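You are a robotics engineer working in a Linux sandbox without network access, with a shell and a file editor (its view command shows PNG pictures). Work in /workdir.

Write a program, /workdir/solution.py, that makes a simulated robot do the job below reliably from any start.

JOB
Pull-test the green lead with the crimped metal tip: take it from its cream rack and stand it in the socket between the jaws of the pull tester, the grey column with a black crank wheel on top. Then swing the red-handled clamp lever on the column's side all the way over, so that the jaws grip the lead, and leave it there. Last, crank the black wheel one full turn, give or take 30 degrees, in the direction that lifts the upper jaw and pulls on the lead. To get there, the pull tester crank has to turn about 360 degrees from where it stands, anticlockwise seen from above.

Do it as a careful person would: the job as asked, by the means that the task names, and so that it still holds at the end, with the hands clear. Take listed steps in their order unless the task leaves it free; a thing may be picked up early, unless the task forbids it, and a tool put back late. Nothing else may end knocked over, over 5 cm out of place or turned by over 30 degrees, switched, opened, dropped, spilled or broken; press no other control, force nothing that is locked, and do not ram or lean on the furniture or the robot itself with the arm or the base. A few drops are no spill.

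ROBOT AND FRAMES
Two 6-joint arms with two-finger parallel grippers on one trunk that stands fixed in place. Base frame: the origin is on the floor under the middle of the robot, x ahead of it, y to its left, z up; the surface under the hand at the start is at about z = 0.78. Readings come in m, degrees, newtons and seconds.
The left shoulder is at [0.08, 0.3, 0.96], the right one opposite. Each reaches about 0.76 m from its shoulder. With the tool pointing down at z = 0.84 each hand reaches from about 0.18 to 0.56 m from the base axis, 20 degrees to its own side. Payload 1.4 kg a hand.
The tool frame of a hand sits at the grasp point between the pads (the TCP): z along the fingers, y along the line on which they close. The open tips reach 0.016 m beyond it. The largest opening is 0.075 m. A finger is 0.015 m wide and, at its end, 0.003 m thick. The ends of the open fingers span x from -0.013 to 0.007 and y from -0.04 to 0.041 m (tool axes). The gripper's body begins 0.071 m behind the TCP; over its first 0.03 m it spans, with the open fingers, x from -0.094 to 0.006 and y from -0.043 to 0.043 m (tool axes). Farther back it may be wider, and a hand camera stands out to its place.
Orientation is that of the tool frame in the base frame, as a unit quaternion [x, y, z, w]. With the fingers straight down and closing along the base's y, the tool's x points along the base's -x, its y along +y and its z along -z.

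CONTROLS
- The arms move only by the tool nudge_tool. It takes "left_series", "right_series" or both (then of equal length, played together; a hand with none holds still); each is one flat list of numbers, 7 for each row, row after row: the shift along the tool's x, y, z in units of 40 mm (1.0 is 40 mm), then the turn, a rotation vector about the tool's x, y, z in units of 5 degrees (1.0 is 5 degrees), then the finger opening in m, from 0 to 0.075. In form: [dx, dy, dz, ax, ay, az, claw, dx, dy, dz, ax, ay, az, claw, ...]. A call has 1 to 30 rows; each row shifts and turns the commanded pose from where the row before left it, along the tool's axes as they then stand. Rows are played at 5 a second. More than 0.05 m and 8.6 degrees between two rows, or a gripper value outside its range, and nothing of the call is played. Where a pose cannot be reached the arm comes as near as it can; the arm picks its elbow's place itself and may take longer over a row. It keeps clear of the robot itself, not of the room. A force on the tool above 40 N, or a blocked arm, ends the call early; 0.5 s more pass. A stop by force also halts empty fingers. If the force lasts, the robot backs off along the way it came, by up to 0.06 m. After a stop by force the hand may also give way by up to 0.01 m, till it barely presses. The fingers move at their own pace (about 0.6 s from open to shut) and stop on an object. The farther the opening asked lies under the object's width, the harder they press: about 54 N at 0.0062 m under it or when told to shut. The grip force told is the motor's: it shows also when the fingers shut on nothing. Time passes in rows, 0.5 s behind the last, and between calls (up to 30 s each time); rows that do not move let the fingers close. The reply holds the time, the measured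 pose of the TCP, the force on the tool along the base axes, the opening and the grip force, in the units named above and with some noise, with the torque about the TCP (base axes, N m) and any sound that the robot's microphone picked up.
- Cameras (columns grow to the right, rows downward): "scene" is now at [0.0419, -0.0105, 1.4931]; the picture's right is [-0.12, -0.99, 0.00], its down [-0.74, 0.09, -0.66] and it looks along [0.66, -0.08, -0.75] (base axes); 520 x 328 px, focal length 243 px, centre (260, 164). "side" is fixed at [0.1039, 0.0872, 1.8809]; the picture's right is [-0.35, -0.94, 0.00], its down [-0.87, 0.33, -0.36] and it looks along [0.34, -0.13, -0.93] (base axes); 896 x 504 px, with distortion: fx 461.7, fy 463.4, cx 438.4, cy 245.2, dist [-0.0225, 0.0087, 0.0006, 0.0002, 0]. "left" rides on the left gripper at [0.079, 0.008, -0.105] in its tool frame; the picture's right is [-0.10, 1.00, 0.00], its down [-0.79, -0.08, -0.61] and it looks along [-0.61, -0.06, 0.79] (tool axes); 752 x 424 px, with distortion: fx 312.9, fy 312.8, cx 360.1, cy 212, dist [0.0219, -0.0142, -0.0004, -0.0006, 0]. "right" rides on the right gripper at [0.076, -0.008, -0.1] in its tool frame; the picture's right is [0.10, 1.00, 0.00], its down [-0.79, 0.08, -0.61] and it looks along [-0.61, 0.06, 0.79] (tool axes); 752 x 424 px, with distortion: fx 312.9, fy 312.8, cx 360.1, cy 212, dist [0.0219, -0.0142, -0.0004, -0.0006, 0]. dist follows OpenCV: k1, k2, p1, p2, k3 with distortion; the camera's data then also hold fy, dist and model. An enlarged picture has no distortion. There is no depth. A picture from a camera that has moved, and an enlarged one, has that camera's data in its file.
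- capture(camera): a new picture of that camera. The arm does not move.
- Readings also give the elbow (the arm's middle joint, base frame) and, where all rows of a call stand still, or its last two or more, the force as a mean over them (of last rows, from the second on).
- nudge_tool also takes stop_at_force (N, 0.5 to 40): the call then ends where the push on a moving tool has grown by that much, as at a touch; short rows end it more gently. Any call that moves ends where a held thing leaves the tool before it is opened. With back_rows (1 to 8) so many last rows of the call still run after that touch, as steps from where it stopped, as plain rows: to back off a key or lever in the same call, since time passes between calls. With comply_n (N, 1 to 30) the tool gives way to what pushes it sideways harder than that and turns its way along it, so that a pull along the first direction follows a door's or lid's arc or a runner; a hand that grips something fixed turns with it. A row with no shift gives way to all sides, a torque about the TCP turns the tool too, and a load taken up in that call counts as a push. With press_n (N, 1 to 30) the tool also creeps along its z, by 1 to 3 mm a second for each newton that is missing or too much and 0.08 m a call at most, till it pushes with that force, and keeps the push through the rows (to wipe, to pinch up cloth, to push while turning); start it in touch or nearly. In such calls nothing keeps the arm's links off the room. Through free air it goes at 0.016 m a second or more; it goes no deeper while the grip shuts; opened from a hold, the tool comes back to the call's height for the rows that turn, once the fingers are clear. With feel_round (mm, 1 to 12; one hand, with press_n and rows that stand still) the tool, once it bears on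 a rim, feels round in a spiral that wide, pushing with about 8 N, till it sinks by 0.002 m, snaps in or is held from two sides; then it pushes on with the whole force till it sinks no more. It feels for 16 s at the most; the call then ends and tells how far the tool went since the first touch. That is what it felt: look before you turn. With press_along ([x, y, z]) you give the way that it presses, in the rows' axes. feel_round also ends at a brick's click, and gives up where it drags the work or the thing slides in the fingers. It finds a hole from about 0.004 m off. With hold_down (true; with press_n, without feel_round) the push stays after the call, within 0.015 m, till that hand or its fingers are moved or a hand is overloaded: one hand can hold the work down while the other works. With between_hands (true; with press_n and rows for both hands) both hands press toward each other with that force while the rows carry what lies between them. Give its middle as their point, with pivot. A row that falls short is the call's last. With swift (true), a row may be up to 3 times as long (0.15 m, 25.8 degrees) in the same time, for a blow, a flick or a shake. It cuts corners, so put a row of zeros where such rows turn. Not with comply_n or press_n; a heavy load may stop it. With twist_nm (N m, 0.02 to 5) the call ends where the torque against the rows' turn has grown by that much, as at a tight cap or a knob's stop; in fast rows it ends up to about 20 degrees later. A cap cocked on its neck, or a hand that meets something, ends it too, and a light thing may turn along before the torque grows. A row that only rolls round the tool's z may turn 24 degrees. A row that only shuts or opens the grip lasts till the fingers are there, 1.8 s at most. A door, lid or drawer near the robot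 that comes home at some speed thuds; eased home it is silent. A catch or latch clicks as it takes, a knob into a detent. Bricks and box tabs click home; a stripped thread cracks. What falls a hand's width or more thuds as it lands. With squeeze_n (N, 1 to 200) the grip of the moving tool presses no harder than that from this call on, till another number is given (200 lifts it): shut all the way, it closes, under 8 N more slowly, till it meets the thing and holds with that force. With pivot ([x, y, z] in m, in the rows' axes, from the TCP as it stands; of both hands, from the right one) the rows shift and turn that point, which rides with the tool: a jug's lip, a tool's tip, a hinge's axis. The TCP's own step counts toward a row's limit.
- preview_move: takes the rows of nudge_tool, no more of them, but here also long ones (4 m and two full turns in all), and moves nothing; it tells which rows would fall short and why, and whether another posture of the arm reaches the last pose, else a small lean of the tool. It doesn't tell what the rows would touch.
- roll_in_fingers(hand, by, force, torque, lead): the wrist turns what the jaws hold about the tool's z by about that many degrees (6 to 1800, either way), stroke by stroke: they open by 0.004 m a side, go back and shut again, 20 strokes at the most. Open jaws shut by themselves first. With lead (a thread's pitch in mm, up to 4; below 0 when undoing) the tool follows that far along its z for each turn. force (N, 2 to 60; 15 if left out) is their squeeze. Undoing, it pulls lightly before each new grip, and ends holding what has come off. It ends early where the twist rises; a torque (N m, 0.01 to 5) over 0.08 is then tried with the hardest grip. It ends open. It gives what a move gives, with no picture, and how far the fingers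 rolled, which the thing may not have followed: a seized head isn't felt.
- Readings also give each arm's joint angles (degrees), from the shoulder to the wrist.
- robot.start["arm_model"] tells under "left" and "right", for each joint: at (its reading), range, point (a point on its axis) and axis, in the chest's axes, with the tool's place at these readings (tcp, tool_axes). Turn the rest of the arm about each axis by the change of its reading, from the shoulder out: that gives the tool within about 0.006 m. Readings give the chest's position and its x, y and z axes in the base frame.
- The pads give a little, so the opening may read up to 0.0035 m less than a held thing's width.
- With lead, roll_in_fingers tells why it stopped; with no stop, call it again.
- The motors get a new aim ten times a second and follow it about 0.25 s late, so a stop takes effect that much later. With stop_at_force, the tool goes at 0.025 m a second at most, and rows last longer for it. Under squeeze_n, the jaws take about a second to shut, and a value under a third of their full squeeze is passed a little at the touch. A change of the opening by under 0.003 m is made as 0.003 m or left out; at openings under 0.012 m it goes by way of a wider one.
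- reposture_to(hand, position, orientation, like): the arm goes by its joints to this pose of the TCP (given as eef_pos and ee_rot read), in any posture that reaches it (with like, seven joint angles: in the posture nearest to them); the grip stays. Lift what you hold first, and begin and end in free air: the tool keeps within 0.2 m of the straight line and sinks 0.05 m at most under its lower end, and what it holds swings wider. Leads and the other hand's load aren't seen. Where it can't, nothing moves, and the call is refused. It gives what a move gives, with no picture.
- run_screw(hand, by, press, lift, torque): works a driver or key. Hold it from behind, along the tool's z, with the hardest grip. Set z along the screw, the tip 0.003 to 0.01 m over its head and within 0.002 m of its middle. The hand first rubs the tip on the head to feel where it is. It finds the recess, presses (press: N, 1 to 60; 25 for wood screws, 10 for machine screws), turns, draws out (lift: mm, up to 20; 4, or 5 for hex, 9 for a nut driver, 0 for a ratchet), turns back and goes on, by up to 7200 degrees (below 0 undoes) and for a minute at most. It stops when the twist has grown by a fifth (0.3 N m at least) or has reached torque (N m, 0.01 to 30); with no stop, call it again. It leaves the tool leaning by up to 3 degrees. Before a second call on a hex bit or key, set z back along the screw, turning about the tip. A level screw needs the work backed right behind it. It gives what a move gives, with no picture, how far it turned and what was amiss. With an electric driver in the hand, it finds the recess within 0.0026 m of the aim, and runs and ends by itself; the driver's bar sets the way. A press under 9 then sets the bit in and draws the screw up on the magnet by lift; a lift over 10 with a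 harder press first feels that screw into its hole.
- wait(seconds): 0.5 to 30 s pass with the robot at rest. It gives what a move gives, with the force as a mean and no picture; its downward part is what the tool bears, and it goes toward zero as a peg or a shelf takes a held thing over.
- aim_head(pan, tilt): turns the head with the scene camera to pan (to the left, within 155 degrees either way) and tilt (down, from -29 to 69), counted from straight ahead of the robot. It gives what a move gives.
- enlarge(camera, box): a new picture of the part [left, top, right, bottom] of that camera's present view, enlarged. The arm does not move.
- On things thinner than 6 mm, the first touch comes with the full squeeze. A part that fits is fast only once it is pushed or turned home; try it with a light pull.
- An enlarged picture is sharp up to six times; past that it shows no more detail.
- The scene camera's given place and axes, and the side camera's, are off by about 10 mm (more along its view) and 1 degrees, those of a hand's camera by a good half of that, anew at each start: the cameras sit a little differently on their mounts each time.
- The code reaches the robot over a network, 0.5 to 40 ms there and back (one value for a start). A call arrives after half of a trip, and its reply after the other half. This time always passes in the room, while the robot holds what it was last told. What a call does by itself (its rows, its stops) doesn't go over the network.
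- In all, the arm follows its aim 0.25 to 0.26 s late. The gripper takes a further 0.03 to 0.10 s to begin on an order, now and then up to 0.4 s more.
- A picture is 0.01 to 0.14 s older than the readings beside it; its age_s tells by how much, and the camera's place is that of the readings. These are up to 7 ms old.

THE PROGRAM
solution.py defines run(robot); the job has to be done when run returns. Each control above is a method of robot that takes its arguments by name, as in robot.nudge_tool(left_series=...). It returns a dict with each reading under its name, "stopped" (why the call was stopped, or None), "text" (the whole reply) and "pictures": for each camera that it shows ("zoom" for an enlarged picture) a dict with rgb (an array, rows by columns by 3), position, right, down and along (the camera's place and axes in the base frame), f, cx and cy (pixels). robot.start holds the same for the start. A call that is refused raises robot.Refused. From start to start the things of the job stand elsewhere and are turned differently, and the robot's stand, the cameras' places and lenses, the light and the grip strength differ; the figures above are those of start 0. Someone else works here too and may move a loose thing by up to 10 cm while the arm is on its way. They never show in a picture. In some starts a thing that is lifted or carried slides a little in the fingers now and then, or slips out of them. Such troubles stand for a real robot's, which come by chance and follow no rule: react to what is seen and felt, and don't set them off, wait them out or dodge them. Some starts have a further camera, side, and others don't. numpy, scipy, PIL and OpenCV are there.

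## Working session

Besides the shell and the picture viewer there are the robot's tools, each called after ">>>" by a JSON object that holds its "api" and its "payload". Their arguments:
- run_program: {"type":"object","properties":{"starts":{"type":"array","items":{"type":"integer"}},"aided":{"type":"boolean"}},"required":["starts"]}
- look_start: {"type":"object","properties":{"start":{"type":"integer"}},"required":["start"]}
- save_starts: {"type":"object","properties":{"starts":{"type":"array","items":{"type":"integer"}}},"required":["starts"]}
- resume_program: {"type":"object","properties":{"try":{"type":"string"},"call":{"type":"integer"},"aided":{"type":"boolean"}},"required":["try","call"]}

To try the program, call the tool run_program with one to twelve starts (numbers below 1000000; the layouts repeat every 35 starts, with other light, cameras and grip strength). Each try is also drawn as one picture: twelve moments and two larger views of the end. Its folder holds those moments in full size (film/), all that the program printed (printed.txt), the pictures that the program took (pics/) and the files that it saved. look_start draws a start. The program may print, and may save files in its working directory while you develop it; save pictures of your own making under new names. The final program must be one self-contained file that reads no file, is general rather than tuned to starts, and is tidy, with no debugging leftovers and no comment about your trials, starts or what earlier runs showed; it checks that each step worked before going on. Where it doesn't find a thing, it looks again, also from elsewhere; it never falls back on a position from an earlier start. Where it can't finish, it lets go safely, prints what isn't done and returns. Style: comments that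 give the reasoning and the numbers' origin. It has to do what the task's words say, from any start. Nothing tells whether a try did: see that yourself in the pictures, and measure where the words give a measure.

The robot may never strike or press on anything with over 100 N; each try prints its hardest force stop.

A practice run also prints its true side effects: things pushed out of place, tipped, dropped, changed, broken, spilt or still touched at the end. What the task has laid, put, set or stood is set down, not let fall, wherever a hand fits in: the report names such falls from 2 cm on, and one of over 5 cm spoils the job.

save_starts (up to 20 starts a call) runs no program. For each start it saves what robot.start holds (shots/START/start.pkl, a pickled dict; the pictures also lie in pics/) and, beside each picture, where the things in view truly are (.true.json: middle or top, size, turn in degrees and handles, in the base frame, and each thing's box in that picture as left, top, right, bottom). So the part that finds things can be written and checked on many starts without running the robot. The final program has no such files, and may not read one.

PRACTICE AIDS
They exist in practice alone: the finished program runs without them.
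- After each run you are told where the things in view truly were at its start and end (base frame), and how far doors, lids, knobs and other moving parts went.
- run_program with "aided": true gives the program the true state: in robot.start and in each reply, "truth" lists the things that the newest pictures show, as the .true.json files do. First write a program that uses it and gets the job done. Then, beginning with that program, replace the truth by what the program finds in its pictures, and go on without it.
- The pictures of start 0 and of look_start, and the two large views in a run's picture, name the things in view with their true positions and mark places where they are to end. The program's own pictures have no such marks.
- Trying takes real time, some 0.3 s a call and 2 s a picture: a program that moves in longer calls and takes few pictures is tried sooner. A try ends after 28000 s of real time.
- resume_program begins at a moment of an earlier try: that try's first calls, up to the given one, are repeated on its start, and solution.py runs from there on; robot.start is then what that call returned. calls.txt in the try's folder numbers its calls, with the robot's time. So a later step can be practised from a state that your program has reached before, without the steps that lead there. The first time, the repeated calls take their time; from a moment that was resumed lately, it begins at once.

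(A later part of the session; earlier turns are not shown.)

```bash
cd /workdir; echo 19; tail -n 12 runs/017_start19/log.txt | cut -c1-170; echo 24; grep -vE "green|survey|look right" runs/017_start24/log.txt | awk '$1>25 && $1<100' | cut -c1-130
```

```text
19
91   trace [-0.7 -0.1 33.5] [  1.4   2.  132. ] 1.00 
91 stereo [-0.8 -0.3 33.5] [  1.4   2.  132. ] moved [-0.3 -0.1  0. ] [-0.   0.1 -0. ] True ([24.9 51.2 28. ] [66.6 52.  18.2]) 
100 miss [ 1.7 -1.1  2.7] 
100     true lead [611.  21. 868.] 2 
100 look left 0.33 [-0.6 -1.  -0.2 -0.1 -0.  -0.1] 
100 release at [[ -1.7   0.1   9.5] [  1.4   2.  107.9]] 
104 look left 0.34 [ 2.6  2.5 -3.5  0.2 -0.   0.2] 
104 stands [ 0. -0.  0.] [ 1.1  4.7 98.5] 0.98 [ 1.1  4.6 97.8] ([17.4 38.4 20. ] [57.  45.4 15. ]) 
109 go right True [ 397.7 -297.8  984.2] [ 2.3  1.2 -0.   0.4 -0.4  0.4]  F[2.4 0.3 1. ] w75.0 L0.0 C0.0
112 !!  left hand out of reach, approached as far as the arm can: row 10 (row 10: the arm can't take that pose from this posture; short by 0.009 m and 4.0 degrees) 
113 !! stopped in row 3 (left hand): the force on the tool passed its limit a  
113 go left False [623.8 158.4 943. ] [-5.3 -4.7 -1.7  0.2  2.9  1.8]  F[10.8 -1.5  3. ] w39.8 L-0.0 C0.2
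24
27 go left True [261.1  -8.2 975.9] [-2.7  3.7 -0.7  0.2  0.4 -0.4]  F[-1.7  6.2 -2.6] w24.1 L0.0 C-0.0
27 look left 0.39 [ 3.8 -4.6 -1.4  0.2  0.4  0.4] 
32 go left True [308.1 300.3 985.1] [-3.5  0.  -3.   0.1 -0.2  0.1]  F[-2.  -0.5 -1.9] w24.1 L0.0 C-0.0
42 go left True [256.5   3.2 975.9] [-1.4  3.3  0.5 -0.1  0.5 -0.2]  F[-1.1  2.8 -0.9] w24.1 L0.0 C-0.0
42 look left 0.42 [-4.1 11.2 -0.3  0.1  0.2 -0.1] 
45 go left True [256.1  43.2 936.9] [ 1.3 -0.4  2.9  0.  -0.1  0.1]  F[-0.2 -2.7  0.7] w24.1 L0.0 C-0.0
45 look left 0.47 [-1.3 -0.7 -0.1 -0.2  0.5 -0.1] 
58 miss [-0.5  0.7  1.1] 
59 look left 0.49 [ 0.2  0.4  0.5  0.1  0.1 -0. ] 
59 tip [ 1.2  0.2 -9.9] 1.50 
65 go left True [367.5  17.3 993. ] [-0.2 -2.1  1.6 -0.3 -0.5  0. ]  F[-3.6  2.9 -1.6] w1.5 L0.0 C-0.0
65     true lead [385.  14. 929.] 1 
65 look left 0.35 [-4.9 -8.1 -1.7  0.1  1.2  0.4] 
68 go left True [392.5  17.3 991. ] [-2.9 -0.5  0.3 -0.2 -0.2  0.2]  F[-1.7  0.7  0. ] w1.5 L0.0 C-0.0
72 go right True [ 323.8 -137.4 1010. ] [-0.7 -1.9  1.1 -0.1  0.1 -0.6]  F[-1.2 -1.4  0.5] w75.1 L0.0 C-0.0
72     true lead [412.  23. 926.] 1 
72 look left 0.35 [-0.8 -0.5 -0.8  0.   0.4  0.2] 
72   trace [-48.6   2.3  67.5] [-48.2   3.2 166. ] 1.00 
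72   trace [-48.8   3.1  67.5] [-48.7   3.4 166. ] 1.00 
72 stereo [-49.1   2.4  67.7] [-48.8   3.2 166.2] moved [-0.6 -0.6  0.2] [-0.6  0.   0.2] True ([32.3 92.6 54.3] [77.6 67.2 27.8])
77 go left True [438.1  18.7 990.8] [-0.2 -1.5  4.  -0.2 -0.2  0.4]  F[-3.7  2.9 -2.5] w1.5 L0.0 C-0.0
77     true lead [460.  21. 930.] 2 
77 look left 0.37 [-1.1 -1.2 -0.9 -0.1  0.5  0.1] 
85 miss [0.5 0.  0.3] 
85     true lead [461.  22. 912.] 2 
85 look left 0.39 [0.1 0.6 0.  0.1 0.  0.1] 
85   trace [ 0.2  0.8 53.8] [  0.9   3.5 152.3] 1.00 
85   trace [-0.2  1.1 53.8] [  0.9   3.5 152.3] 1.00 
85 stereo [-0.4  0.9 53.8] [  0.9   3.5 152.3] moved [-0.6  0.   0. ] [ 0. -0. -0.] True ([29.3 82.  48.1] [65.5 57.1 23.1]) 
```

```bash
cd /workdir; for s in 6 43; do echo == $s; grep -E "!!|tip |stereo|stands|miss|foot|knob" runs/017_start$s/log.txt | cut -c1-110 | sed 's/True.*//'; done
```

```text
== 6
29 miss [ 0.  -0.1 -0.9] 
30 tip [ 0.8  0.6 -8. ] 1.00 
43 stereo [-47.7   6.3  69.7] [-48.1   6.6 168.2] moved [0.6 0.  0.2] [-0.4  0.4  0.2] 
55 miss [ 0.2 -0.7  2. ] 
55 stereo [-0.6  2.1 51.9] [  0.5   4.7 150.3] moved [-1.2  0.2  0. ] [-0.1  0.  -0. ] 
59   foot [-0.6  2.1 51.7] 
62   foot [ 0.1  1.4 50.5] 
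64   foot [ 0.3  0.2 50. ] 
80 miss [-4.1  2.1 -8.4] 
80 stereo [ 2.5 -2.1 45.3] [ -3.    5.7 143.3] moved [-3.2  0.  -0.2] [-0.3  0.  -0. ] 
85 stereo [-9.5  8.  45.4] [-18.   12.7 143.4] moved [12.7 -0.4  0.4] [ 1.8  0.  -0. ] 
97 miss [ 0.5 -0.2  1.2] 
97 stereo [ 0.1  1.6 52.8] [  0.3   3.7 151.2] moved [-0.2  0.5 -0.1] [ 0.3 -0.1 -0.1] 
101   foot [-0.1  1.6 52.6] 
103   foot [-0.1  1.6 52.5] 
105   foot [-0.   1.4 50.3] 
107   foot [ 1.6 -1.4 50.7] 
123 miss [-4.7  1.9 -7.9] 
123 stereo [ 1.  -1.4 45. ] [ -3.7   4.5 143.2] moved [-5.   0.3 -0.3] [-0.7  0.2 -0. ] 
127 stereo [-15.4  11.5  47. ] [-21.3  13.9 145.3] moved [10.6 -0.5  0.2] [ 1.4 -0.1  0.1] 
138 miss [ 1.1 -0.9  4.6] 
138 stereo [-1.1  1.6 49.2] [ -0.5   3.6 147.7] moved [-0.2  0.1 -0. ] [-0.2  0.  -0. ] 
142   foot [-1.   1.6 49.2] 
144   foot [ 1.7 -0.4 52.3] 
146   foot [ 1.8 -0.4 52.3] 
149   foot [-0.9  1.4 46.6] 
153 miss [ 1.6 -0.8  0.7] 
153 stereo [-1.6  1.5 35.7] [ -0.4   3.4 134.2] moved [-0.2 -0.   0.1] [-0.1  0.1  0.1] 
167 miss [-0.6  1.1 -0.1] 
172 stands [-0.1 -0.9 -0. ] [-0.1 -0.5 98.5] 0.91 [-0.1 -0.5 99.7] ([12.9 34.5 15. ] [50.5 42.8 14. ]) 
190 miss [-0.3 -0.2 -0.9] 
202 !!  heard: click 
248 knob -49.00 (-49.00 48.00) 0.78  F[-0.1  0.5  0.2] w50.7 L70.0 C39.9
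271 knob 12.00 (12.00 46.00) 0.80  F[-0.5  1.8 -0.8] w50.3 L70.0 C100.0
293 knob 56.00 (56.00 47.00) 0.66  F[ 2.2 -2.2  2.3] w49.6 L70.0 C144.6
313 knob 96.00 (99.00 45.00) 0.87  F[ 1.9 -0.9  1.5] w50.0 L70.0 C183.8
335 knob 137.00 (138.00 48.00) 0.93  F[1.8 0.2 1.1] w50.0 L70.0 C223.4
355 knob 179.00 (180.00 45.00) 0.86  F[ 3.  -1.4  1.1] w50.3 L70.0 C266.1
374 knob 228.00 (225.00 48.00) 0.86  F[ 1.3 -1.6  1.1] w50.0 L70.0 C316.5
392 knob 272.00 (278.00 47.00) 0.80  F[ 0.1 -0.2  0.3] w50.7 L70.0 C364.4
== 43
54 miss [ 0.1  1.2 -0.5] 
56 tip [ 1.5  0.2 -7.7] 0.60 
69 stereo [-46.8   6.3  69.1] [-48.    6.8 167.6] moved [ 0.7 -0.6  0.2] [-0.6  0.1  0.2] 
82 miss [ 0.5 -0.9  3.5] 
82 stereo [-0.4  1.3 50.6] [  0.7   3.6 149.1] moved [-0.7  0.  -0.2] [ 0.3 -0.  -0.2] 
86   foot [-0.4  1.4 50.4] 
88   foot [-0.2  1.3 50.2] 
90   foot [ 0.6  0.8 49.7] 
106 miss [-4.2  1.4 -7.4] 
106 stereo [ 4.1 -0.6 45.2] [ -2.9   4.8 143.3] moved [-1.7  0.7 -0.3] [-0.   0.  -0.1] 
111 stereo [-16.9  10.   45. ] [-20.1  12.5 143.4] moved [ 5.7 -0.8  0.2] [ 0.7 -0.1  0.1] 
122 miss [ 1.1 -0.7  0.7] 
122 stereo [-0.2  1.1 53.8] [ -0.7   3.  152.2] moved [0.1 0.5 0.1] [-0.1  0.   0.1] 
126   foot [ 0.1  1.  53.5] 
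128   foot [ 0.1  1.  53.3] 
130   foot [ 0.1  1.  53.3] 
147 miss [-4.   1.3 -7.4] 
147 stereo [ 3.6 -1.3 45.3] [ -4.7   4.6 143.3] moved [-1.6  0.2 -0.2] [-0.4  0.1 -0.1] 
152 stereo [-10.4   6.2  45.3] [-17.3  10.1 143.5] moved [ 7.  -1.3  0.3] [ 1.1 -0.1 -0. ] 
164 miss [-0.1 -0.  -0. ] 
164 stereo [ 1.5  0.4 54.1] [  1.1   2.  152.6] moved [ 0.6  0.6 -0. ] [ 0.2 -0.  -0. ] 
168   foot [-0.9  1.8 48.6] 
170   foot [ 0.5  1.1 50.4] 
173   foot [ 0.5  1.  50.5] 
175   foot [ 0.7  0.9 50.5] 
181 miss [-0.8  0.5 -0.3] 
181 stereo [ 0.8 -0.3 36.4] [  1.4   1.3 134.9] moved [-0.5 -0.2  0. ] [-0.1  0.1 -0. ] 
190 miss [ 0.6  0.  -1. ] 
195 stands [-0.  -0.2 -0. ] [-0.  -0.2 98.5] 1.00 [ -0.   -0.2 100.4] ([20.3 53.7 26.4] [55.7 52.  18.1]) 
214 miss [-0.1  0.  -0.8] 
232 !!  heard: click 
276 knob -47.00 (-48.00 43.00) 0.86  F[-3.3  1.5  0.1] w50.2 L70.0 C41.2
301 knob -6.00 None 0.26  F[-0.3  0.  -1.3] w49.9 L70.0 C82.3
323 knob 40.00 (39.00 45.00) 0.87  F[ 3.  -0.9  1.5] w50.6 L70.0 C128.2
344 knob 79.00 (77.00 43.00) 0.86  F[0.3 0.3 1. ] w49.6 L70.0 C168.8
363 knob 114.00 (114.00 45.00) 0.89  F[-1.4  0.8  0.7] w50.2 L70.0 C204.5
385 knob 157.00 (158.00 45.00) 0.92  F[ 1.3 -0.8  0.9] w50.2 L70.0 C248.0
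405 knob 193.00 (193.00 45.00) 0.91  F[ 1.8 -1.   1. ] w50.6 L70.0 C285.6
423 knob 236.00 (239.00 42.00) 0.87  F[ 1.7 -1.   1. ] w49.9 L70.0 C325.7
440 knob 274.00 (265.00 46.00) 0.82  F[-0.7  0.7  0.7] w49.9 L70.0 C359.2
```

```bash
cd /workdir; ls; cat build.sh; cat src/a.py
```

```text
build.sh
dev
kin.py
old
pics
runs
shots
solution.py
src
start0
summ.py
summ.sh
#!/bin/bash
cd /workdir; cat src/a.py src/m.py src/v.py src/r.py src/j.py "$@" > solution.py; python3 -c "import ast;ast.parse(open('/workdir/solution.py').read())" && cd /tmp && python3 -c "exec(open('/workdir/solution.py').read())"
"""Pull-test the green crimped lead: stand it in the tester's socket, throw the clamp lever, crank one turn.

The socket leaves the lead 2 mm of play a side, while the arm's readings are off by many millimetres and some
degrees. So the hand's camera finds the rack and the tester by their edges before each fine move, and the move
is made relative to what it saw. Lengths are in mm, angles in degrees unless said otherwise, poses are 4 x 4.
"""
import itertools

import cv2
import numpy as np
from scipy.optimize import least_squares
from scipy.spatial import ConvexHull
from scipy.spatial.transform import Rotation as Rot

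inv, norm = np.linalg.inv, np.linalg.norm


class Stuck(Exception):
    """The job cannot go on; the text says why."""


# ---------------------------------------------------------------- poses

def unit(v):
    return v / norm(v, axis=-1, keepdims=True)


def turn(axis, degrees):
    return Rot.from_euler(axis, degrees, degrees=True).as_matrix()


def frame(place=(0, 0, 0), axes=np.eye(3)):
    pose = np.eye(4)
    pose[:3, :3], pose[:3, 3] = axes, place
    return pose


def aimed(place, heading, pitch):
    """A tool pose whose fingers point along heading (to the left of x) and pitch (down), and close level."""
    return frame(place, turn('z', heading) @ turn('y', pitch - 90) @ np.diag([-1, 1, -1]))


def carry(pose, points):
    return np.asarray(points, float) @ pose[:3, :3].T + pose[:3, 3]


def gap(a, b):
    """Shift and turn (a rotation vector, radians) from pose a to pose b."""
    return np.r_[b[:3, 3] - a[:3, 3], Rot.from_matrix(b[:3, :3] @ a[:3, :3].T).as_rotvec()]


def moved(pose, step):
    return frame(pose[:3, 3] + step[:3], Rot.from_rotvec(step[3:]).as_matrix() @ pose[:3, :3])


def bearing(way):
    return np.degrees(np.arctan2(way[1], way[0]))


def nearest(angle, to, period=360):
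    """The angle, give or take whole periods, that lies nearest to another."""
    return to + (angle - to + period / 2) % period - period / 2


# ---------------------------------------------------------------- finding a known shape in a picture

def block(x0, x1, y0, y1, z0, z1, bevel):
    """Corners of a box with bevelled edges."""
    mid = np.array([x0 + x1, y0 + y1, z0 + z1]) / 2
    half = np.array([x1 - x0, y1 - y0, z1 - z0]) / 2
    return np.array([mid + np.array(s) * (half - bevel * (np.arange(3) != k))
                     for s in itertools.product((-1, 1), repeat=3) for k in range(3)])


def post(x, y, z0, z1, radius, sides=24):
    """Corners of an upright cylinder."""
    return np.array([[x + radius * np.cos(t), y + radius * np.sin(t), z]
                     for t in np.arange(sides) * 2 * np.pi / sides for z in (z0, z1)])


class Shape:
    """Convex parts, each as its corners and the spacing of samples along its edges (0: it only hides others)."""

    def __init__(self, parts, centre):
        self.centre = np.array(centre, float)
        self.planes, rows = [], []
        for k, (corners, spacing) in enumerate(parts):
            hull = ConvexHull(corners)
            self.planes.append(np.unique(hull.equations.round(5), axis=0))
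            for i, (facet, neighbours) in enumerate(zip(hull.simplices, hull.neighbors)):
                for m, j in enumerate(neighbours):
                    n1, n2 = hull.equations[i, :3], hull.equations[j, :3]
                    if j < i or n1 @ n2 > 0.9999 or not spacing:
                        continue
                    a, b = corners[np.delete(facet, m)]
                    n = int(norm(b - a) / spacing + 0.4)
                    rows += [np.r_[a + (b - a) * (s + 0.5) / n, unit(b - a), n1, n2, k] for s in range(n)]
        rows = np.array(rows)
        self.at, self.way, self.n1, self.n2 = (rows[:, i:i + 3] for i in (0, 3, 6, 9))
        self.part = rows[:, 12]
        self.crease = (self.n1 * self.n2).sum(1) < 0.85     # faces that meet at over 30 degrees differ in shade

    def hidden(self, points, eye, own=None):
        """Which points lie behind a part (other than their own), seen from eye."""
        sight = eye - points
        out = np.zeros(len(points), bool)
        for k, planes in enumerate(self.planes):
            rate = sight @ planes[:, :3].T
            rate[np.abs(rate) < 1e-9] = 1e-9
            t = -(points @ planes[:, :3].T + planes[:, 3] + 0.05) / rate
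            enter = np.where(rate < 0, t, 0).max(1).clip(0)
            leave = np.where(rate > 0, t, 1).min(1)
            out |= (enter < leave) & (True if own is None else own != k)
        return out

    def edges(self, eye):
        """The edge samples that show from eye, their directions, and which of them are on a part's outline."""
        sight = eye - self.at
        f1, f2 = (sight * self.n1).sum(1) > 0, (sight * self.n2).sum(1) > 0
        i = np.flatnonzero((f1 != f2) | (f1 & f2 & self.crease))
        i = i[~self.hidden(self.at[i], eye, self.part[i])]
        return self.at[i], self.way[i], (f1 != f2)[i]


class View:
    """An undistorted picture and its camera's pose as the robot tells it (axes: right, down, along)."""

    def __init__(self, picture):
        self.f, self.c = picture['f'], np.array([picture['cx'], picture['cy']])
        self.rgb = np.ascontiguousarray(picture['rgb'])
        self.size = np.array(self.rgb.shape[1::-1])
        if 'dist' in picture:
            lens, ideal = (np.array([[self.f, 0, self.c[0]], [0, fy, self.c[1]], [0, 0, 1]])
                           for fy in (picture['fy'], self.f))
            maps = cv2.initUndistortRectifyMap(lens, np.array(picture['dist']), None, ideal,
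                                               self.rgb.shape[1::-1], cv2.CV_32FC1)
            self.rgb = cv2.remap(self.rgb, *maps, cv2.INTER_CUBIC, borderMode=cv2.BORDER_REPLICATE)
        axes = Rot.from_matrix([picture['right'], picture['down'], picture['along']]).as_matrix().T
        self.pose = frame(np.array(picture['position']) * 1000, axes)
        self.fields = {}

    def pixel(self, local):
        return self.c + self.f * local[..., :2] / local[..., 2:].clip(1)

    def ray(self, uv):
        return unit(np.r_[(uv - self.c) / self.f, 1])

    def holds(self, uv, margin):
        return ((uv > margin) & (uv < self.size - 1 - margin)).all(-1)

    def field(self, blur):
        """Edge strength, and cosine and sine of twice the edge's direction, whatever the light's strength."""
        if blur not in self.fields:
            image = np.sqrt(self.rgb / max(np.percentile(self.rgb, 95), 1)).astype(np.float32)
            image = cv2.GaussianBlur(image, (0, 0), blur)
            gx, gy = (cv2.Scharr(image, cv2.CV_32F, *d) * blur / 32 for d in ((1, 0), (0, 1)))
            xx, yy, xy = (gx * gx).sum(2), (gy * gy).sum(2), (gx * gy).sum(2)
            size = np.sqrt(xx + yy) + 1e-6
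            self.fields[blur] = np.dstack([size, (xx - yy) / size ** 2, 2 * xy / size ** 2]).astype(np.float32)
        return self.fields[blur]


def sample(image, uv):
    uv = np.asarray(uv, np.float32)
    return cv2.remap(np.asarray(image, np.float32), uv[..., 0], uv[..., 1], cv2.INTER_LINEAR)


class Fit:
    """A camera's pose in the frame of a shape, found by laying the shape's edges on those of the picture."""

    def __init__(self, view, shape, camera):
        self.view, self.shape, self.camera, self.score = view, shape, camera, 0

    @property
    def eye(self):
        return self.camera[:3, 3]

    def local(self, points):
        return carry(inv(self.camera), points)

    def pixel(self, points):
        return self.view.pixel(self.local(points))

    def outline(self):
        """The edge samples in view: in the camera's frame, as pixels, their normals in the picture, weights."""
        points, ways, rim = self.shape.edges(self.eye)
        X, W = self.local(points), ways @ self.camera[:3, :3]
        X[:, 2] = X[:, 2].clip(1)
        uv = self.view.pixel(X)
        along = W[:, :2] - X[:, :2] / X[:, 2:] * W[:, 2:]
        keep = self.view.holds(uv, 2) & (norm(along, axis=1) > 0.2)
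        return X[keep], uv[keep], unit(along[keep])[:, ::-1] * [1, -1], np.where(rim[keep], 1, 0.5)

    def move(self, step):
        """Turn (radians) and shift the shape in the camera's axes."""
        self.camera = self.camera @ inv(frame(step[3:], Rot.from_rotvec(step[:3]).as_matrix()))

    def profiles(self, reach, blur):
        """For each sample: how a step moves it across its edge, and the picture's edges along that line."""
        X, uv, n, weight = self.outline()
        if len(X) < 50:
            raise LookupError('the shape is out of view')
        g = np.c_[n, -(n * X[:, :2]).sum(1) / X[:, 2]] * self.view.f / X[:, 2:]
        d = np.arange(-reach, reach + 0.1, 0.5)
        m = sample(self.view.field(blur), uv[:, None] + d[:, None] * n[:, None])
        agree = m[..., 1] * (n[:, :1] ** 2 - n[:, 1:] ** 2) + m[..., 2] * 2 * n[:, :1] * n[:, 1:]
        return np.c_[np.cross(X, g), g], weight, d, m[..., 0], agree

    def search(self, spread):
        """Cross-entropy search for the step, some spread pixels long, that puts most samples on like edges."""
        J, weight, d, size, agree = self.profiles(3 * spread, round(max(0.9, spread / 3.5), 1))
        table = size / (size + 0.03) * agree * np.abs(agree) * weight[:, None]      # faint edges count nearly in full
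        table[:, [0, -1]] = 0
        cov = inv(J.T @ J / len(J) / spread ** 2 * 2 + np.diag([0.1 ** -2] * 3 + [15. ** -2] * 3))
        rng, mean, rows = np.random.default_rng(0), np.zeros(6), np.arange(len(J))
        for _ in range(10):
            steps = mean + rng.standard_normal((200, 6)) @ np.linalg.cholesky(cov).T
            cells = np.rint((steps @ J.T - d[0]) * 2).astype(int).clip(0, len(d) - 1)
            best = steps[np.argsort(-table[rows, cells].sum(1))[:25]]
            cov = 0.3 * cov + 0.7 * (best - mean).T @ (best - mean) / len(best)
            mean = best.mean(0)
        self.move(mean)

    def polish(self, reach):
        """Least squares to the edges within reach pixels; score is the share of the samples that lie on one."""
        J, weight, d, size, agree = self.profiles(4, 0.9)
        mid, before, after = size[:, 1:-1], size[:, :-2], size[:, 2:]
        peak = (mid > before) & (mid >= after) & (agree[:, 1:-1] > 0.7) & (mid > 0.008)     # 0.008: above the grain
        where = d[1:-1] + 0.25 * (after - before) / np.maximum(2 * mid - before - after, 1e-9)
        worth = peak * mid / (mid + 0.02) * (1 - (where / reach) ** 2).clip(0) ** 2
        pick = np.arange(len(J)), worth.argmax(1)
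        w, miss = worth[pick] * weight, np.where(worth[pick] > 0, where[pick], 0)
        self.move(np.linalg.solve((J.T * w) @ J + np.diag([0.01 ** -2] * 3 + [2. ** -2] * 3), (J.T * w) @ miss))
        self.score = w.sum() / weight.sum()

    def refine(self):
        try:
            for spread in (7, 3.5, 1.75):
                self.search(spread)
            for reach in (2.5, 2, 1.5, 1.5, 1.2, 1.2):
                self.polish(reach)
        except LookupError:
            self.score = 0
        return self


def matches(view, shape, cameras, shift):
    """Slide the shape's outline, as each camera pose would see it, by up to shift pixels; best matches first."""
    edges = view.field(1.2)
    edges = cv2.GaussianBlur(edges[..., 1:] * (edges[..., :1] / (edges[..., :1] + 0.03)), (0, 0), 1.5)[::2, ::2]
    pad = int(shift / 2)
    padded = np.pad(edges, ((pad, pad), (pad, pad), (0, 0)))
    found = []
    for camera in cameras:
        fit = Fit(view, shape, camera)
        _, uv, n, weight = fit.outline()
        if len(uv) < 50:
            continue
        cell = np.rint(uv / 2).astype(int)
        (left, top), (right, bottom) = cell.min(0), cell.max(0) + 1
        stamp = np.zeros((bottom - top, right - left, 2), np.float32)
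        np.add.at(stamp, (cell[:, 1] - top, cell[:, 0] - left),
                  np.c_[n[:, 0] ** 2 - n[:, 1] ** 2, 2 * n[:, 0] * n[:, 1]] * weight[:, None] / weight.sum())
        match = cv2.matchTemplate(padded[top:bottom + 2 * pad, left:right + 2 * pad], stamp, cv2.TM_CCORR)
        for _ in range(2):
            _, score, _, (x, y) = cv2.minMaxLoc(match)
            match[max(y - 4, 0):y + 5, max(x - 4, 0):x + 5] = -1
            sight = view.ray(fit.pixel(shape.centre) + 2 * np.array([x - pad, y - pad]))
            swing = Rot.from_rotvec(np.cross(sight, unit(fit.local(shape.centre)))).as_matrix()
            found.append(Fit(view, shape, camera @ frame(axes=swing)))
            found[-1].score = score
    return sorted(found, key=lambda fit: -fit.score)


def find(view, shape, camera, slack=0.17, rolls=(-4, 0, 4), scales=(0.93, 1, 1.07)):
    """The best Fit near a guess that may be off by slack (radians), by the rolls and by the scales."""
    back = camera[:3, 3] - shape.centre
    cameras = [frame(shape.centre + back / scale,
                     Rot.from_rotvec(unit(back) * np.radians(roll)).as_matrix() @ camera[:3, :3])
               for roll in rolls for scale in scales]
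    fits = [fit.refine() for fit in matches(view, shape, cameras, slack * view.f)[:4]]
    return max(fits, key=lambda fit: fit.score, default=Fit(view, shape, camera))
```

```bash
cd /workdir; cat src/m.py src/v.py
```

```text
# ---------------------------------------------------------------- the things, as measured in calibrated pictures

BENCH = 780                         # the bench top's height, from the robot's description

# A lead, upward from its foot: a green sleeve, then the crimp's brass barrel, then its flat blade.
SLEEVE, BARREL, LENGTH, RADIUS = 98.5, 106, 118, 2.3

# The rack, from the middle of its underside, y along its row of pockets, whose floors lie 8 up.
POCKETS = [np.array([0, y, 8.]) for y in (-80, -40, 0, 40, 80)]
RACK_BODY = ([(block(*x, -100, 100, 8, 48, 1.5), 5) for x in ((-30, -4), (4, 30))] +
             [(block(-4, 4, max(y - 16, -100), min(y + 16, 100), 8, 48, 0.1), 3) for y in range(-100, 101, 40)] +
             [(block(-30, 30, -100, 100, 0, 8, 1.5), 5)])
RACK_LEADS = [part for _, y, z in POCKETS for part in (
    (post(0, y, 48, z + SLEEVE, RADIUS, 16), 2), (post(0, y, z + SLEEVE, z + BARREL, 2.8, 16), 1),
    (block(-3, 3, y - 1, y + 1, z + BARREL, z + LENGTH, 0.2), 1.5))]
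RACK = Shape(RACK_BODY + RACK_LEADS, (0, 0, 48))
RACK_BLOCK = Shape([(block(-30, 30, -100, 100, 0, 48, 1.5), 4)], (0, 0, 48))

# The tester, from the floor of its socket, 20 over the bench: x from the jaws to the column, z up.
FLOOR, RIM, JAW_TOP = 20, 45, 120
LEVER_PIVOT, LEVER_OPEN, LEVER_SWING = np.array([40, 50, 110.]), 104.5, 70
CRANK_AXIS, CRANK_ARM, KNOB_FOOT, KNOB_TOP = np.array([95, 0, 0.]), 45, 234, 291
HANDLE = 9                          # the radius of the lever's handle and of the crank's knob


TESTER_BULK = [(block(60, 130, -35, 35, -12, 220, 5), 4), (post(95, 0, 222, KNOB_FOOT, 53), 8),     # column, wheel
               (block(-30, 170, -260, -100, -12, 153, 5), 5), (block(-60, 210, -300, 100, -20, -12, 2), 5)]  # box, plate


def tester_shape(left):
    """The tester without its red parts, with the faces of its moving jaws at y = left."""
    jaws = [(block(-12, back, *y, z, z + 26, 1.5), 2)
            for z in (46, 94) for back, y in ((14, (left, left + 16)), (60, (-25, -4.5)))]
    socket = [(block(*box, 1), 2) for box in (
        (-10.5, 10.5, -10.5, -4.5, 0, RIM), (-10.5, 10.5, 4.5, 10.5, 0, RIM), (-10.5, -4.5, -4.5, 4.5, 0, RIM),
        (4.5, 10.5, -4.5, 4.5, 0, RIM), (-10.5, 10.5, -10.5, 10.5, -12, 0))]
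    return Shape(TESTER_BULK + jaws + socket + [
        (block(16, 60, -4.5, 30, 94, 120, 1.5), 3), (block(15, 60, -4.5, 45, 46, 56, 1.5), 3),      # jaw carriers
        (block(34, 60, -12, 12, 155, 167, 1.5), 2), (post(47, 0, 167, 212, 2.5), 3),                # nut, spindle
        (post(47, 0, 120, 155, 6.5), 0),                                                            # spring
        (block(45, 60, 30, 60, 90, 101, 1.5), 3), (post(40, 50, 102, 118, 10), 3)], (30, 0, 100))   # lever's hub


OPEN_TESTER, CLAMPED_TESTER = tester_shape(14), tester_shape(-0.3)
FAR_TESTER = Shape(TESTER_BULK + [(block(-12, 60, -25, 30, 0, JAW_TOP, 1), 0)], (60, -80, 125))


class Fingers:
    """The outline of the two open fingers in the tool's frame, as the hand's own camera sees it."""
    centre = np.zeros(3)
    LINE = np.array([[5.47, 15.04, -30.46], [5.3, 7.56, -12.01], [4.96, 2.72, 16.1],
                     [4.13, 0.06, 15.66], [-7.51, -0.2, 13.87], [-35.89, 0.99, -18.42]])

    def __init__(self, opening):
        rows = []
        for side in (-1, 1):
            line = (self.LINE + [0, opening / 2, 0]) * [1, side, 1]
            for a, b, count in zip(line, line[1:], (30, 30, 8, 16, 30)):
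                rows += [np.r_[a + (b - a) * (i + 0.5) / count, unit(b - a)] for i in range(count)]
        self.rows = np.array(rows)

    def edges(self, eye):
        return self.rows[:, :3], self.rows[:, 3:], np.ones(len(self.rows), bool)


TIP = np.array([4.5, 0, 16])        # the corner of the fingers that is lowest when they slant down


# ---------------------------------------------------------------- reading the pictures

def on_bench(fit, camera, height, period):
    """The upright pose of a fitted shape whose origin is at a known height: one picture tells distance poorly."""
    pose, eye = camera @ inv(fit.camera), camera[:3, 3]
    ray = carry(pose, fit.shape.centre) - eye
    axes = turn('z', nearest(bearing(pose[:3, 0]), 0, period))
    return frame(eye + ray * (height + fit.shape.centre[2] - eye[2]) / ray[2] - axes @ fit.shape.centre, axes)


def candidates(view, shape, height, period, yaws):
    """The four likeliest distinct poses of a shape on the part of the bench that the arms reach."""
    cameras = [inv(frame([x, y, height], turn('z', yaw))) @ view.pose
               for x in range(150, 751, 100) for y in range(-400, 401, 100) for yaw in yaws]
    cameras = [camera for camera in cameras if view.holds(Fit(view, shape, camera).pixel(shape.centre), 10)]
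    poses = []
    for fit in matches(view, shape, cameras, 0.08 * view.f):    # 0.08 radians bridge half a step of that grid
        pose = on_bench(fit, view.pose, height, period)
        if len(poses) < 4 and all(norm(pose[:3, 3] - other[:3, 3]) > 50 for other in poses):
            poses.append(pose)
    return poses


def trace(fit, solid, foot, neck, reach):
    """Move the line from foot to neck across the line of sight, by up to reach, onto a green sleeve.

    Gives the new ends and the share of the line's visible part that is green. The bench is green too, so what
    counts is a band as wide as the sleeve that is greener than both its sides.
    """
    rgb = fit.view.rgb.astype(np.float32)
    green = np.clip(rgb[..., 1] - np.maximum(rgb[..., 0], rgb[..., 2]), 0, None)
    ends = np.mgrid[:81, :81].reshape(2, -1).T
    for cell in (reach / 40, 0.05):
        across = unit(np.cross(neck - foot, fit.eye - neck))
        t = np.linspace(0.03, 0.97, 90)
        line = foot + t[:, None] * (neck - foot)
        seen = fit.view.holds(fit.pixel(line), 2) & ~solid.hidden(line, fit.eye)
        if seen.sum() < 10:
            return foot, neck, 0
        t, line, d = t[seen], line[seen], np.arange(-40, 41) * cell
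        core, left, right = (
            sample(green, fit.pixel(line[:, None] + (d[:, None] + np.linspace(*band, 9)).reshape(-1, 1) * across))
            .reshape(len(t), len(d), -1).mean(2) for band in ((-2, 2), (-4.2, -2.5), (2.5, 4.2)))
        ridge = np.clip(core - np.maximum(left, right), 0, None)
        cells = np.rint(ends[:, :1] * (1 - t) + ends[:, 1:] * t).astype(int)
        best = np.sqrt(ridge)[np.arange(len(t)), cells].sum(1).argmax()
        foot, neck = foot + d[ends[best, 0]] * across, neck + d[ends[best, 1]] * across
    pick = np.arange(len(t)), cells[best]
    return foot, neck, np.mean(ridge[pick] > np.maximum(4, 0.25 * core[pick]))


def collar(fit, foot, neck, reach):
    """The point of a traced line, within reach of its neck, where green sleeve meets brass; None if there is none."""
    along = unit(neck - foot)
    across = unit(np.cross(along, fit.eye - neck))
    axis = neck + np.arange(-reach - 4, reach + 4, 0.1)[:, None] * along
    skin = axis + 2.5 * np.cross(across, along)
    rgb = sample(fit.view.rgb, fit.pixel(skin[:, None] + np.linspace(-1.5, 1.5, 7)[:, None] * across)).mean(1)
    mean = np.array([np.convolve(channel, np.ones(40) / 40, 'valid') for channel in rgb.T]).T     # over 4 mm
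    below, above = mean[:-40], mean[40:]
    i = ((below[:, 1] - below[:, 0]) - (above[:, 1] - above[:, 0])).argmax()
    green = below[i, 1] > 1.2 * max(below[i, 0], below[i, 2])
    brass = above[i, 0] > 0.85 * above[i, 1] and min(above[i, :2]) > 1.15 * above[i, 2]     # olive where it is shaded
    collar.last = below[i], above[i]
    return axis[i + 40] if green and brass else None


def red_handle(fit, a, b):
    """Which of the rods from a[i] to b[i] has red just inside its outline and none outside; None if none has."""
    rgb = fit.view.rgb.astype(np.float32)
    red = np.clip(((rgb[..., 0] - rgb[..., 1:].max(2)) / (rgb[..., 0] + 20) - 0.2) / 0.2, 0, 1)
    along = unit(b - a)
    across = unit(np.cross(along, fit.eye - a))
    rim = [(a + t * (b - a) + side * HANDLE * across, side * across)
           for t in np.linspace(0.05, 0.95, 10) for side in (-1, 1)]
    for end, way in ((a, -along), (b, along)):      # the outline has the far half of an end that faces the camera
        bulge = np.cross(along, across) * np.sign(((fit.eye - end) * way).sum(1, keepdims=True))
        rim += [(end + HANDLE * (np.cos(t) * across + np.sin(t) * bulge), way) for t in np.radians([45, 75, 105, 135])]
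    points, outward = (np.stack(column, 1) for column in zip(*rim))
    scores = np.mean([sample(red, fit.pixel(points - d * outward)) - sample(red, fit.pixel(points + d * outward))
                      for d in (0.5, 1.5, 3.5)], (0, 2))
    red_handle.last = scores.max()
    return scores.argmax() if scores.max() > 0.35 else None


def round_about(centre, angle, radius):
    angle = np.radians(angle)
    return centre + np.stack([radius * np.cos(angle), radius * np.sin(angle), 0 * angle], -1)


def lever_angle(fit):
    """How far the lever has been swung, or None; its red handle lies 46 to 82 from the pivot."""
    angles = np.arange(-10., 81)
    best = red_handle(fit, *(round_about(LEVER_PIVOT, LEVER_OPEN + angles, radius) for radius in (46, 82)))
    return None if best is None else angles[best]


def knob_place(fit, about, span, play=0):
    """The crank's angle within span of about, and its knob's radius if the camera may be off by play; or None."""
    angles, radii = (grid.ravel() for grid in np.meshgrid(about + np.arange(-span, span + 1.),
                                                          CRANK_ARM + np.arange(-play, play + 1.)))
    feet = round_about(CRANK_AXIS, angles, radii)
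    best = red_handle(fit, feet + [0, 0, KNOB_FOOT], feet + [0, 0, KNOB_TOP])
    return None if best is None else (angles[best], radii[best])
```

```bash
cd /workdir; cat src/r.py; cat dev/dbg.py; cat summ.sh
```

```text
# ---------------------------------------------------------------- the arms

class Arm:
    """One arm. reading is the tool's pose as the motors tell it, pose the same as corrected by the last look,
    aim the commanded pose."""
    STIFFNESS = np.array([80, 80, 80, 10, 10, 10]) * 1000.      # N mm per radian: force read over joint lag

    def __init__(self, start, side, call):
        self.side, self.call = side, call
        model = start['arm_model'][side]
        self.joints = [i for i, (low, high) in enumerate(model['range']) if high > low]
        chest = frame(np.array(start['chest position']) * 1000, np.array(start['chest axes']).T)
        self.axes = unit(np.array(model['axis'])[self.joints]) @ chest[:3, :3].T
        self.points = carry(chest, np.array(model['point'])[self.joints] * 1000)
        self.zero = np.radians(model['at'])[self.joints]
        self.low, self.high = np.radians(model['range'])[self.joints].T
        self.low[2] = np.radians(20)            # a straighter elbow gains 7 mm at most and cannot be steered
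        self.tool = chest @ frame(np.array(model['tcp']) * 1000,
                                  Rot.from_matrix(np.array(model['tool_axes']).T).as_matrix())
        self.offset, self.twist = np.zeros(3), np.eye(4)
        self.read(start)
        self.aim, self.claw = self.reading, min(self.width, 75)
        self.told_mount = self.mount = inv(self.reading) @ View(start['pictures'][side]).pose
        # Over its starting place the hand is clear of everything and out of the head camera's way.
        self.ready = aimed(self.reading[:3, 3] + [0, 0, 100], 0, 78)

    def read(self, reply):
        self.reading = frame(np.array(reply[self.side + '_eef_pos']) * 1000,
                             Rot.from_quat(reply[self.side + '_ee_rot']).as_matrix())
        self.force, self.width = np.array(reply[self.side + '_force']), reply[self.side + '_width'] * 1000
        self.q = np.radians(reply[self.side + '_joint angles'])[self.joints]

    @property
    def pose(self):
        return frame(self.offset) @ self.reading @ self.twist

    def as_read(self, pose):
        return frame(-self.offset) @ pose @ self.twist.T

    def correct(self, pose):
        """The error of the readings is mostly the wrist's, so its turn rides with the tool."""
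        self.offset = pose[:3, 3] - self.reading[:3, 3]
        self.twist = frame(axes=self.reading[:3, :3].T @ pose[:3, :3])

    def forward(self, q):
        """The tool's pose and Jacobian at joint angles q (radians)."""
        pose, axes, points = np.eye(4), [], []
        turns = Rot.from_rotvec(self.axes * (q - self.zero)[:, None]).as_matrix()
        for axis, point, R in zip(self.axes, self.points, turns):
            axes.append(pose[:3, :3] @ axis)
            points.append(carry(pose, point))
            pose = pose @ frame(point - R @ point, R)
        pose = pose @ self.tool
        return pose, np.c_[np.cross(axes, pose[:3, 3] - points), axes].T

    def solve(self, goal):
        """Joint angles near the present ones for a pose. At the end of the reach the tool's slant gives way first."""
        goal, weight = self.as_read(goal), np.repeat([1, 15], 3)
        return least_squares(lambda q: gap(goal, self.forward(q)[0]) * weight, np.clip(self.q, self.low, self.high),
                             lambda q: self.forward(q)[1] * weight[:, None], (self.low, self.high), max_nfev=60).x

    def in_reach(self, goal):
        """The goal, or the pose nearest to it that the arm can take."""
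        return frame(self.offset) @ self.forward(self.solve(goal))[0] @ self.twist

    def play(self, aims, step=30, rest=2, **options):
        """Command the aims in turn, in rows of step mm and 6 degrees at most; False if the robot stopped short."""
        rows = []
        for aim in aims:
            start, way = self.aim, gap(self.aim, aim)
            count = int(max(norm(way[:3]) / step, np.degrees(norm(way[3:])) / 6)) + 1
            for i in range(count):
                last, self.aim = self.aim, moved(start, way * (i + 1) / count)
                row = gap(np.eye(4), inv(last) @ self.aim)
                rows.append([*row[:3] / 40, *np.degrees(row[3:]) / 5, self.claw / 1000])
        rows += [[0] * 6 + [self.claw / 1000]] * rest
        for i in range(0, len(rows), 30):
            if self.call('nudge_tool', **{self.side + '_series': np.ravel(rows[i:i + 30]).tolist()}, **options)['stopped']:
                self.aim = self.reading         # a stop makes the measured pose the commanded one
                return False
        return True

    def go(self, *goals, step=30):
        """Through free air. Friction leaves the tool up to 10 mm and 2 degrees off; more is made up for once."""
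        for _ in range(2):
            arrived = self.play([self.as_read(goal) for goal in goals], step)
            miss = gap(self.pose, goals[-1])
            if arrived and norm(miss[:3]) < 15 and np.degrees(norm(miss[3:])) < 3:
                return True
            if not arrived:
                return False
            self.aim, goals = self.reading, goals[-1:]
        return False

    def shift(self, way, step=30, rest=2):
        return self.play([frame(way) @ self.aim], step, rest)

    def grip(self, opening, **options):
        self.claw = opening
        self.play([], rest=4, **options)

    def lower(self, point, goal, stride=4):
        """Bring a point of the tool's frame down to a goal, and give what is left of the way.

        A steady descent keeps the joints' friction on one side, so the tool can be steered to a millimetre.
        The command goes no more than 20 mm beyond the goal, which bounds the push on anything in the way.
        """
        miss = goal - carry(self.pose, point)
        allowance = 20 - miss[2]
        while miss[2] < -1 and allowance > 0:
            down = np.clip(-0.6 * miss[2], 1, stride)
            if not self.shift([*np.clip(0.7 * miss[:2], -4, 4), -down], step=2, rest=1):
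                break
            allowance -= down
            miss = goal - carry(self.pose, point)
        return miss

    def settle(self, goal, within):
        for _ in range(2):
            miss = gap(self.pose, goal)
            if norm(miss[:3]) > within:
                self.play([moved(self.aim, 0.7 * miss)], step=5)

    def drive(self, path, angle, end, stride, most=24):
        """Take a gripped handle along path(degrees) from about angle toward end, and give the angle reached.

        Sideways the arm yields 4 mm a newton, and far less along itself, so a stiff handle would lag and pull the
        hand off the path. The command is therefore led by the joint angles that make a push along the path. The
        push grows while the hand lags, up to most newtons; a handle that stands still under that is at its stop.
        """
        def reached():
            return min(angle + sense * np.arange(-20, 70), key=lambda a: norm(path(a)[:3, 3] - self.pose[:3, 3]))

        sense, push, stalls = np.sign(end - angle), 0, 0
        angle = reached()
        slack = frame(self.aim[:3, 3] - self.as_read(path(angle))[:3, 3])       # keeps the first force at zero
        for _ in range(40):
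            if sense * (end - angle) < 2 or stalls == 2 or self.width < HANDLE:
                break
            ahead = angle + sense * min(stride, sense * (end - angle) + 2)
            way = unit(path(ahead + sense)[:3, 3] - path(ahead - sense)[:3, 3])
            q = self.solve(slack @ path(ahead))
            q = np.clip(q + self.forward(q)[1][:3].T @ way * push / self.STIFFNESS, self.low, self.high)
            self.note('drive', angle, push)
            if not self.play([self.forward(q)[0]], step=8):
                break
            last, angle = angle, reached()
            pressing = push >= most or norm(self.force) > most + 3      # the robot itself would stop at 40 N
            stalls = stalls + 1 if pressing and sense * (angle - last) < 1.5 else 0
            lag = (path(ahead)[:3, 3] - self.pose[:3, 3]) @ way
            push = np.clip(push + min(0.6 * (lag - 2), 0 if pressing else 4), 0, most)
        for _ in range(2):                      # unload the arm, or it would spring on when the fingers open
            self.play([self.reading], step=10)
        return reached()

    def note(self, *a):
        pass


np.set_printoptions(precision=1,suppress=True,linewidth=200)
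_F=open('log.txt','w'); _S={'truth':{}, 'clock':0}
def _fmt(a):
    if isinstance(a,(float,np.floating)): return '%.2f'%a
    if isinstance(a,(tuple,list)): return '('+' '.join(_fmt(x) for x in a)+')'
    return str(a).replace('\n','')
def _tr():
    t=_S['truth']; o=''
    if 'pull tester clamp lever' in t: o+=' L%.1f'%t['pull tester clamp lever']['now']
    if 'pull tester crank' in t: o+=' C%.1f'%t['pull tester crank']['now']
    return o
def _note(self,*a):
    x=''
    if isinstance(self,Arm): x=' F%s w%.1f'%(self.force,self.width)+_tr()
    print('%.0f'%_S['clock'],*[_fmt(v) for v in a],x,file=_F,flush=True)
Job.note=_note; Arm.note=_note
_call=Job.call
def _c(self,control,**k):
    r=_call(self,control,**k); _S['clock']=r['clock']; _S['n']=_S.get('n',0)+1
    if 'truth' in r:
        T={}
        for t in r['truth']: T.setdefault(t['name'],t)
        _S['truth']=T
    ex=[l for l in r['text'].split('\n') if l.strip() and not any(l.startswith(k) for k in('clock','stops so far','stopped in','left_','right_','chest','head','left joints','right joints'))]
    if r['stopped'] or ex: _note(self,'!!',(r['stopped'] or '')[:70],' | '.join(ex)[:400])
    return r
Job.call=_c
_go=Arm.go
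def _g(self,*goals,**k):
    ok=_go(self,*goals,**k); _note(self,'go',self.side,ok,goals[-1][:3,3],gap(goals[-1],self.pose)*[1,1,1,57,57,57]); return ok
Arm.go=_g
_pic=Job.picture
def _p(self,cam):
    r=self.robot.capture(camera=cam)
    if 'truth' in r and self.hold is not None and cam=='left':
        for t in r['truth']:
            if t['name']=='crimped lead': _note(self,'    true lead',np.array(t['centre'])*1000,t['tilt']); break
    return View(r['pictures'][cam])
Job.picture=_p
#!/bin/bash
# short digest of the logs of one run number
for d in /workdir/runs/$1_*; do echo "== $d"; grep -E "${2:-!!|tip |stereo|stands|lever [0-9]+ |False  ?\[|crank}" $d/log.txt | cut -c1-${3:-130}; done
```

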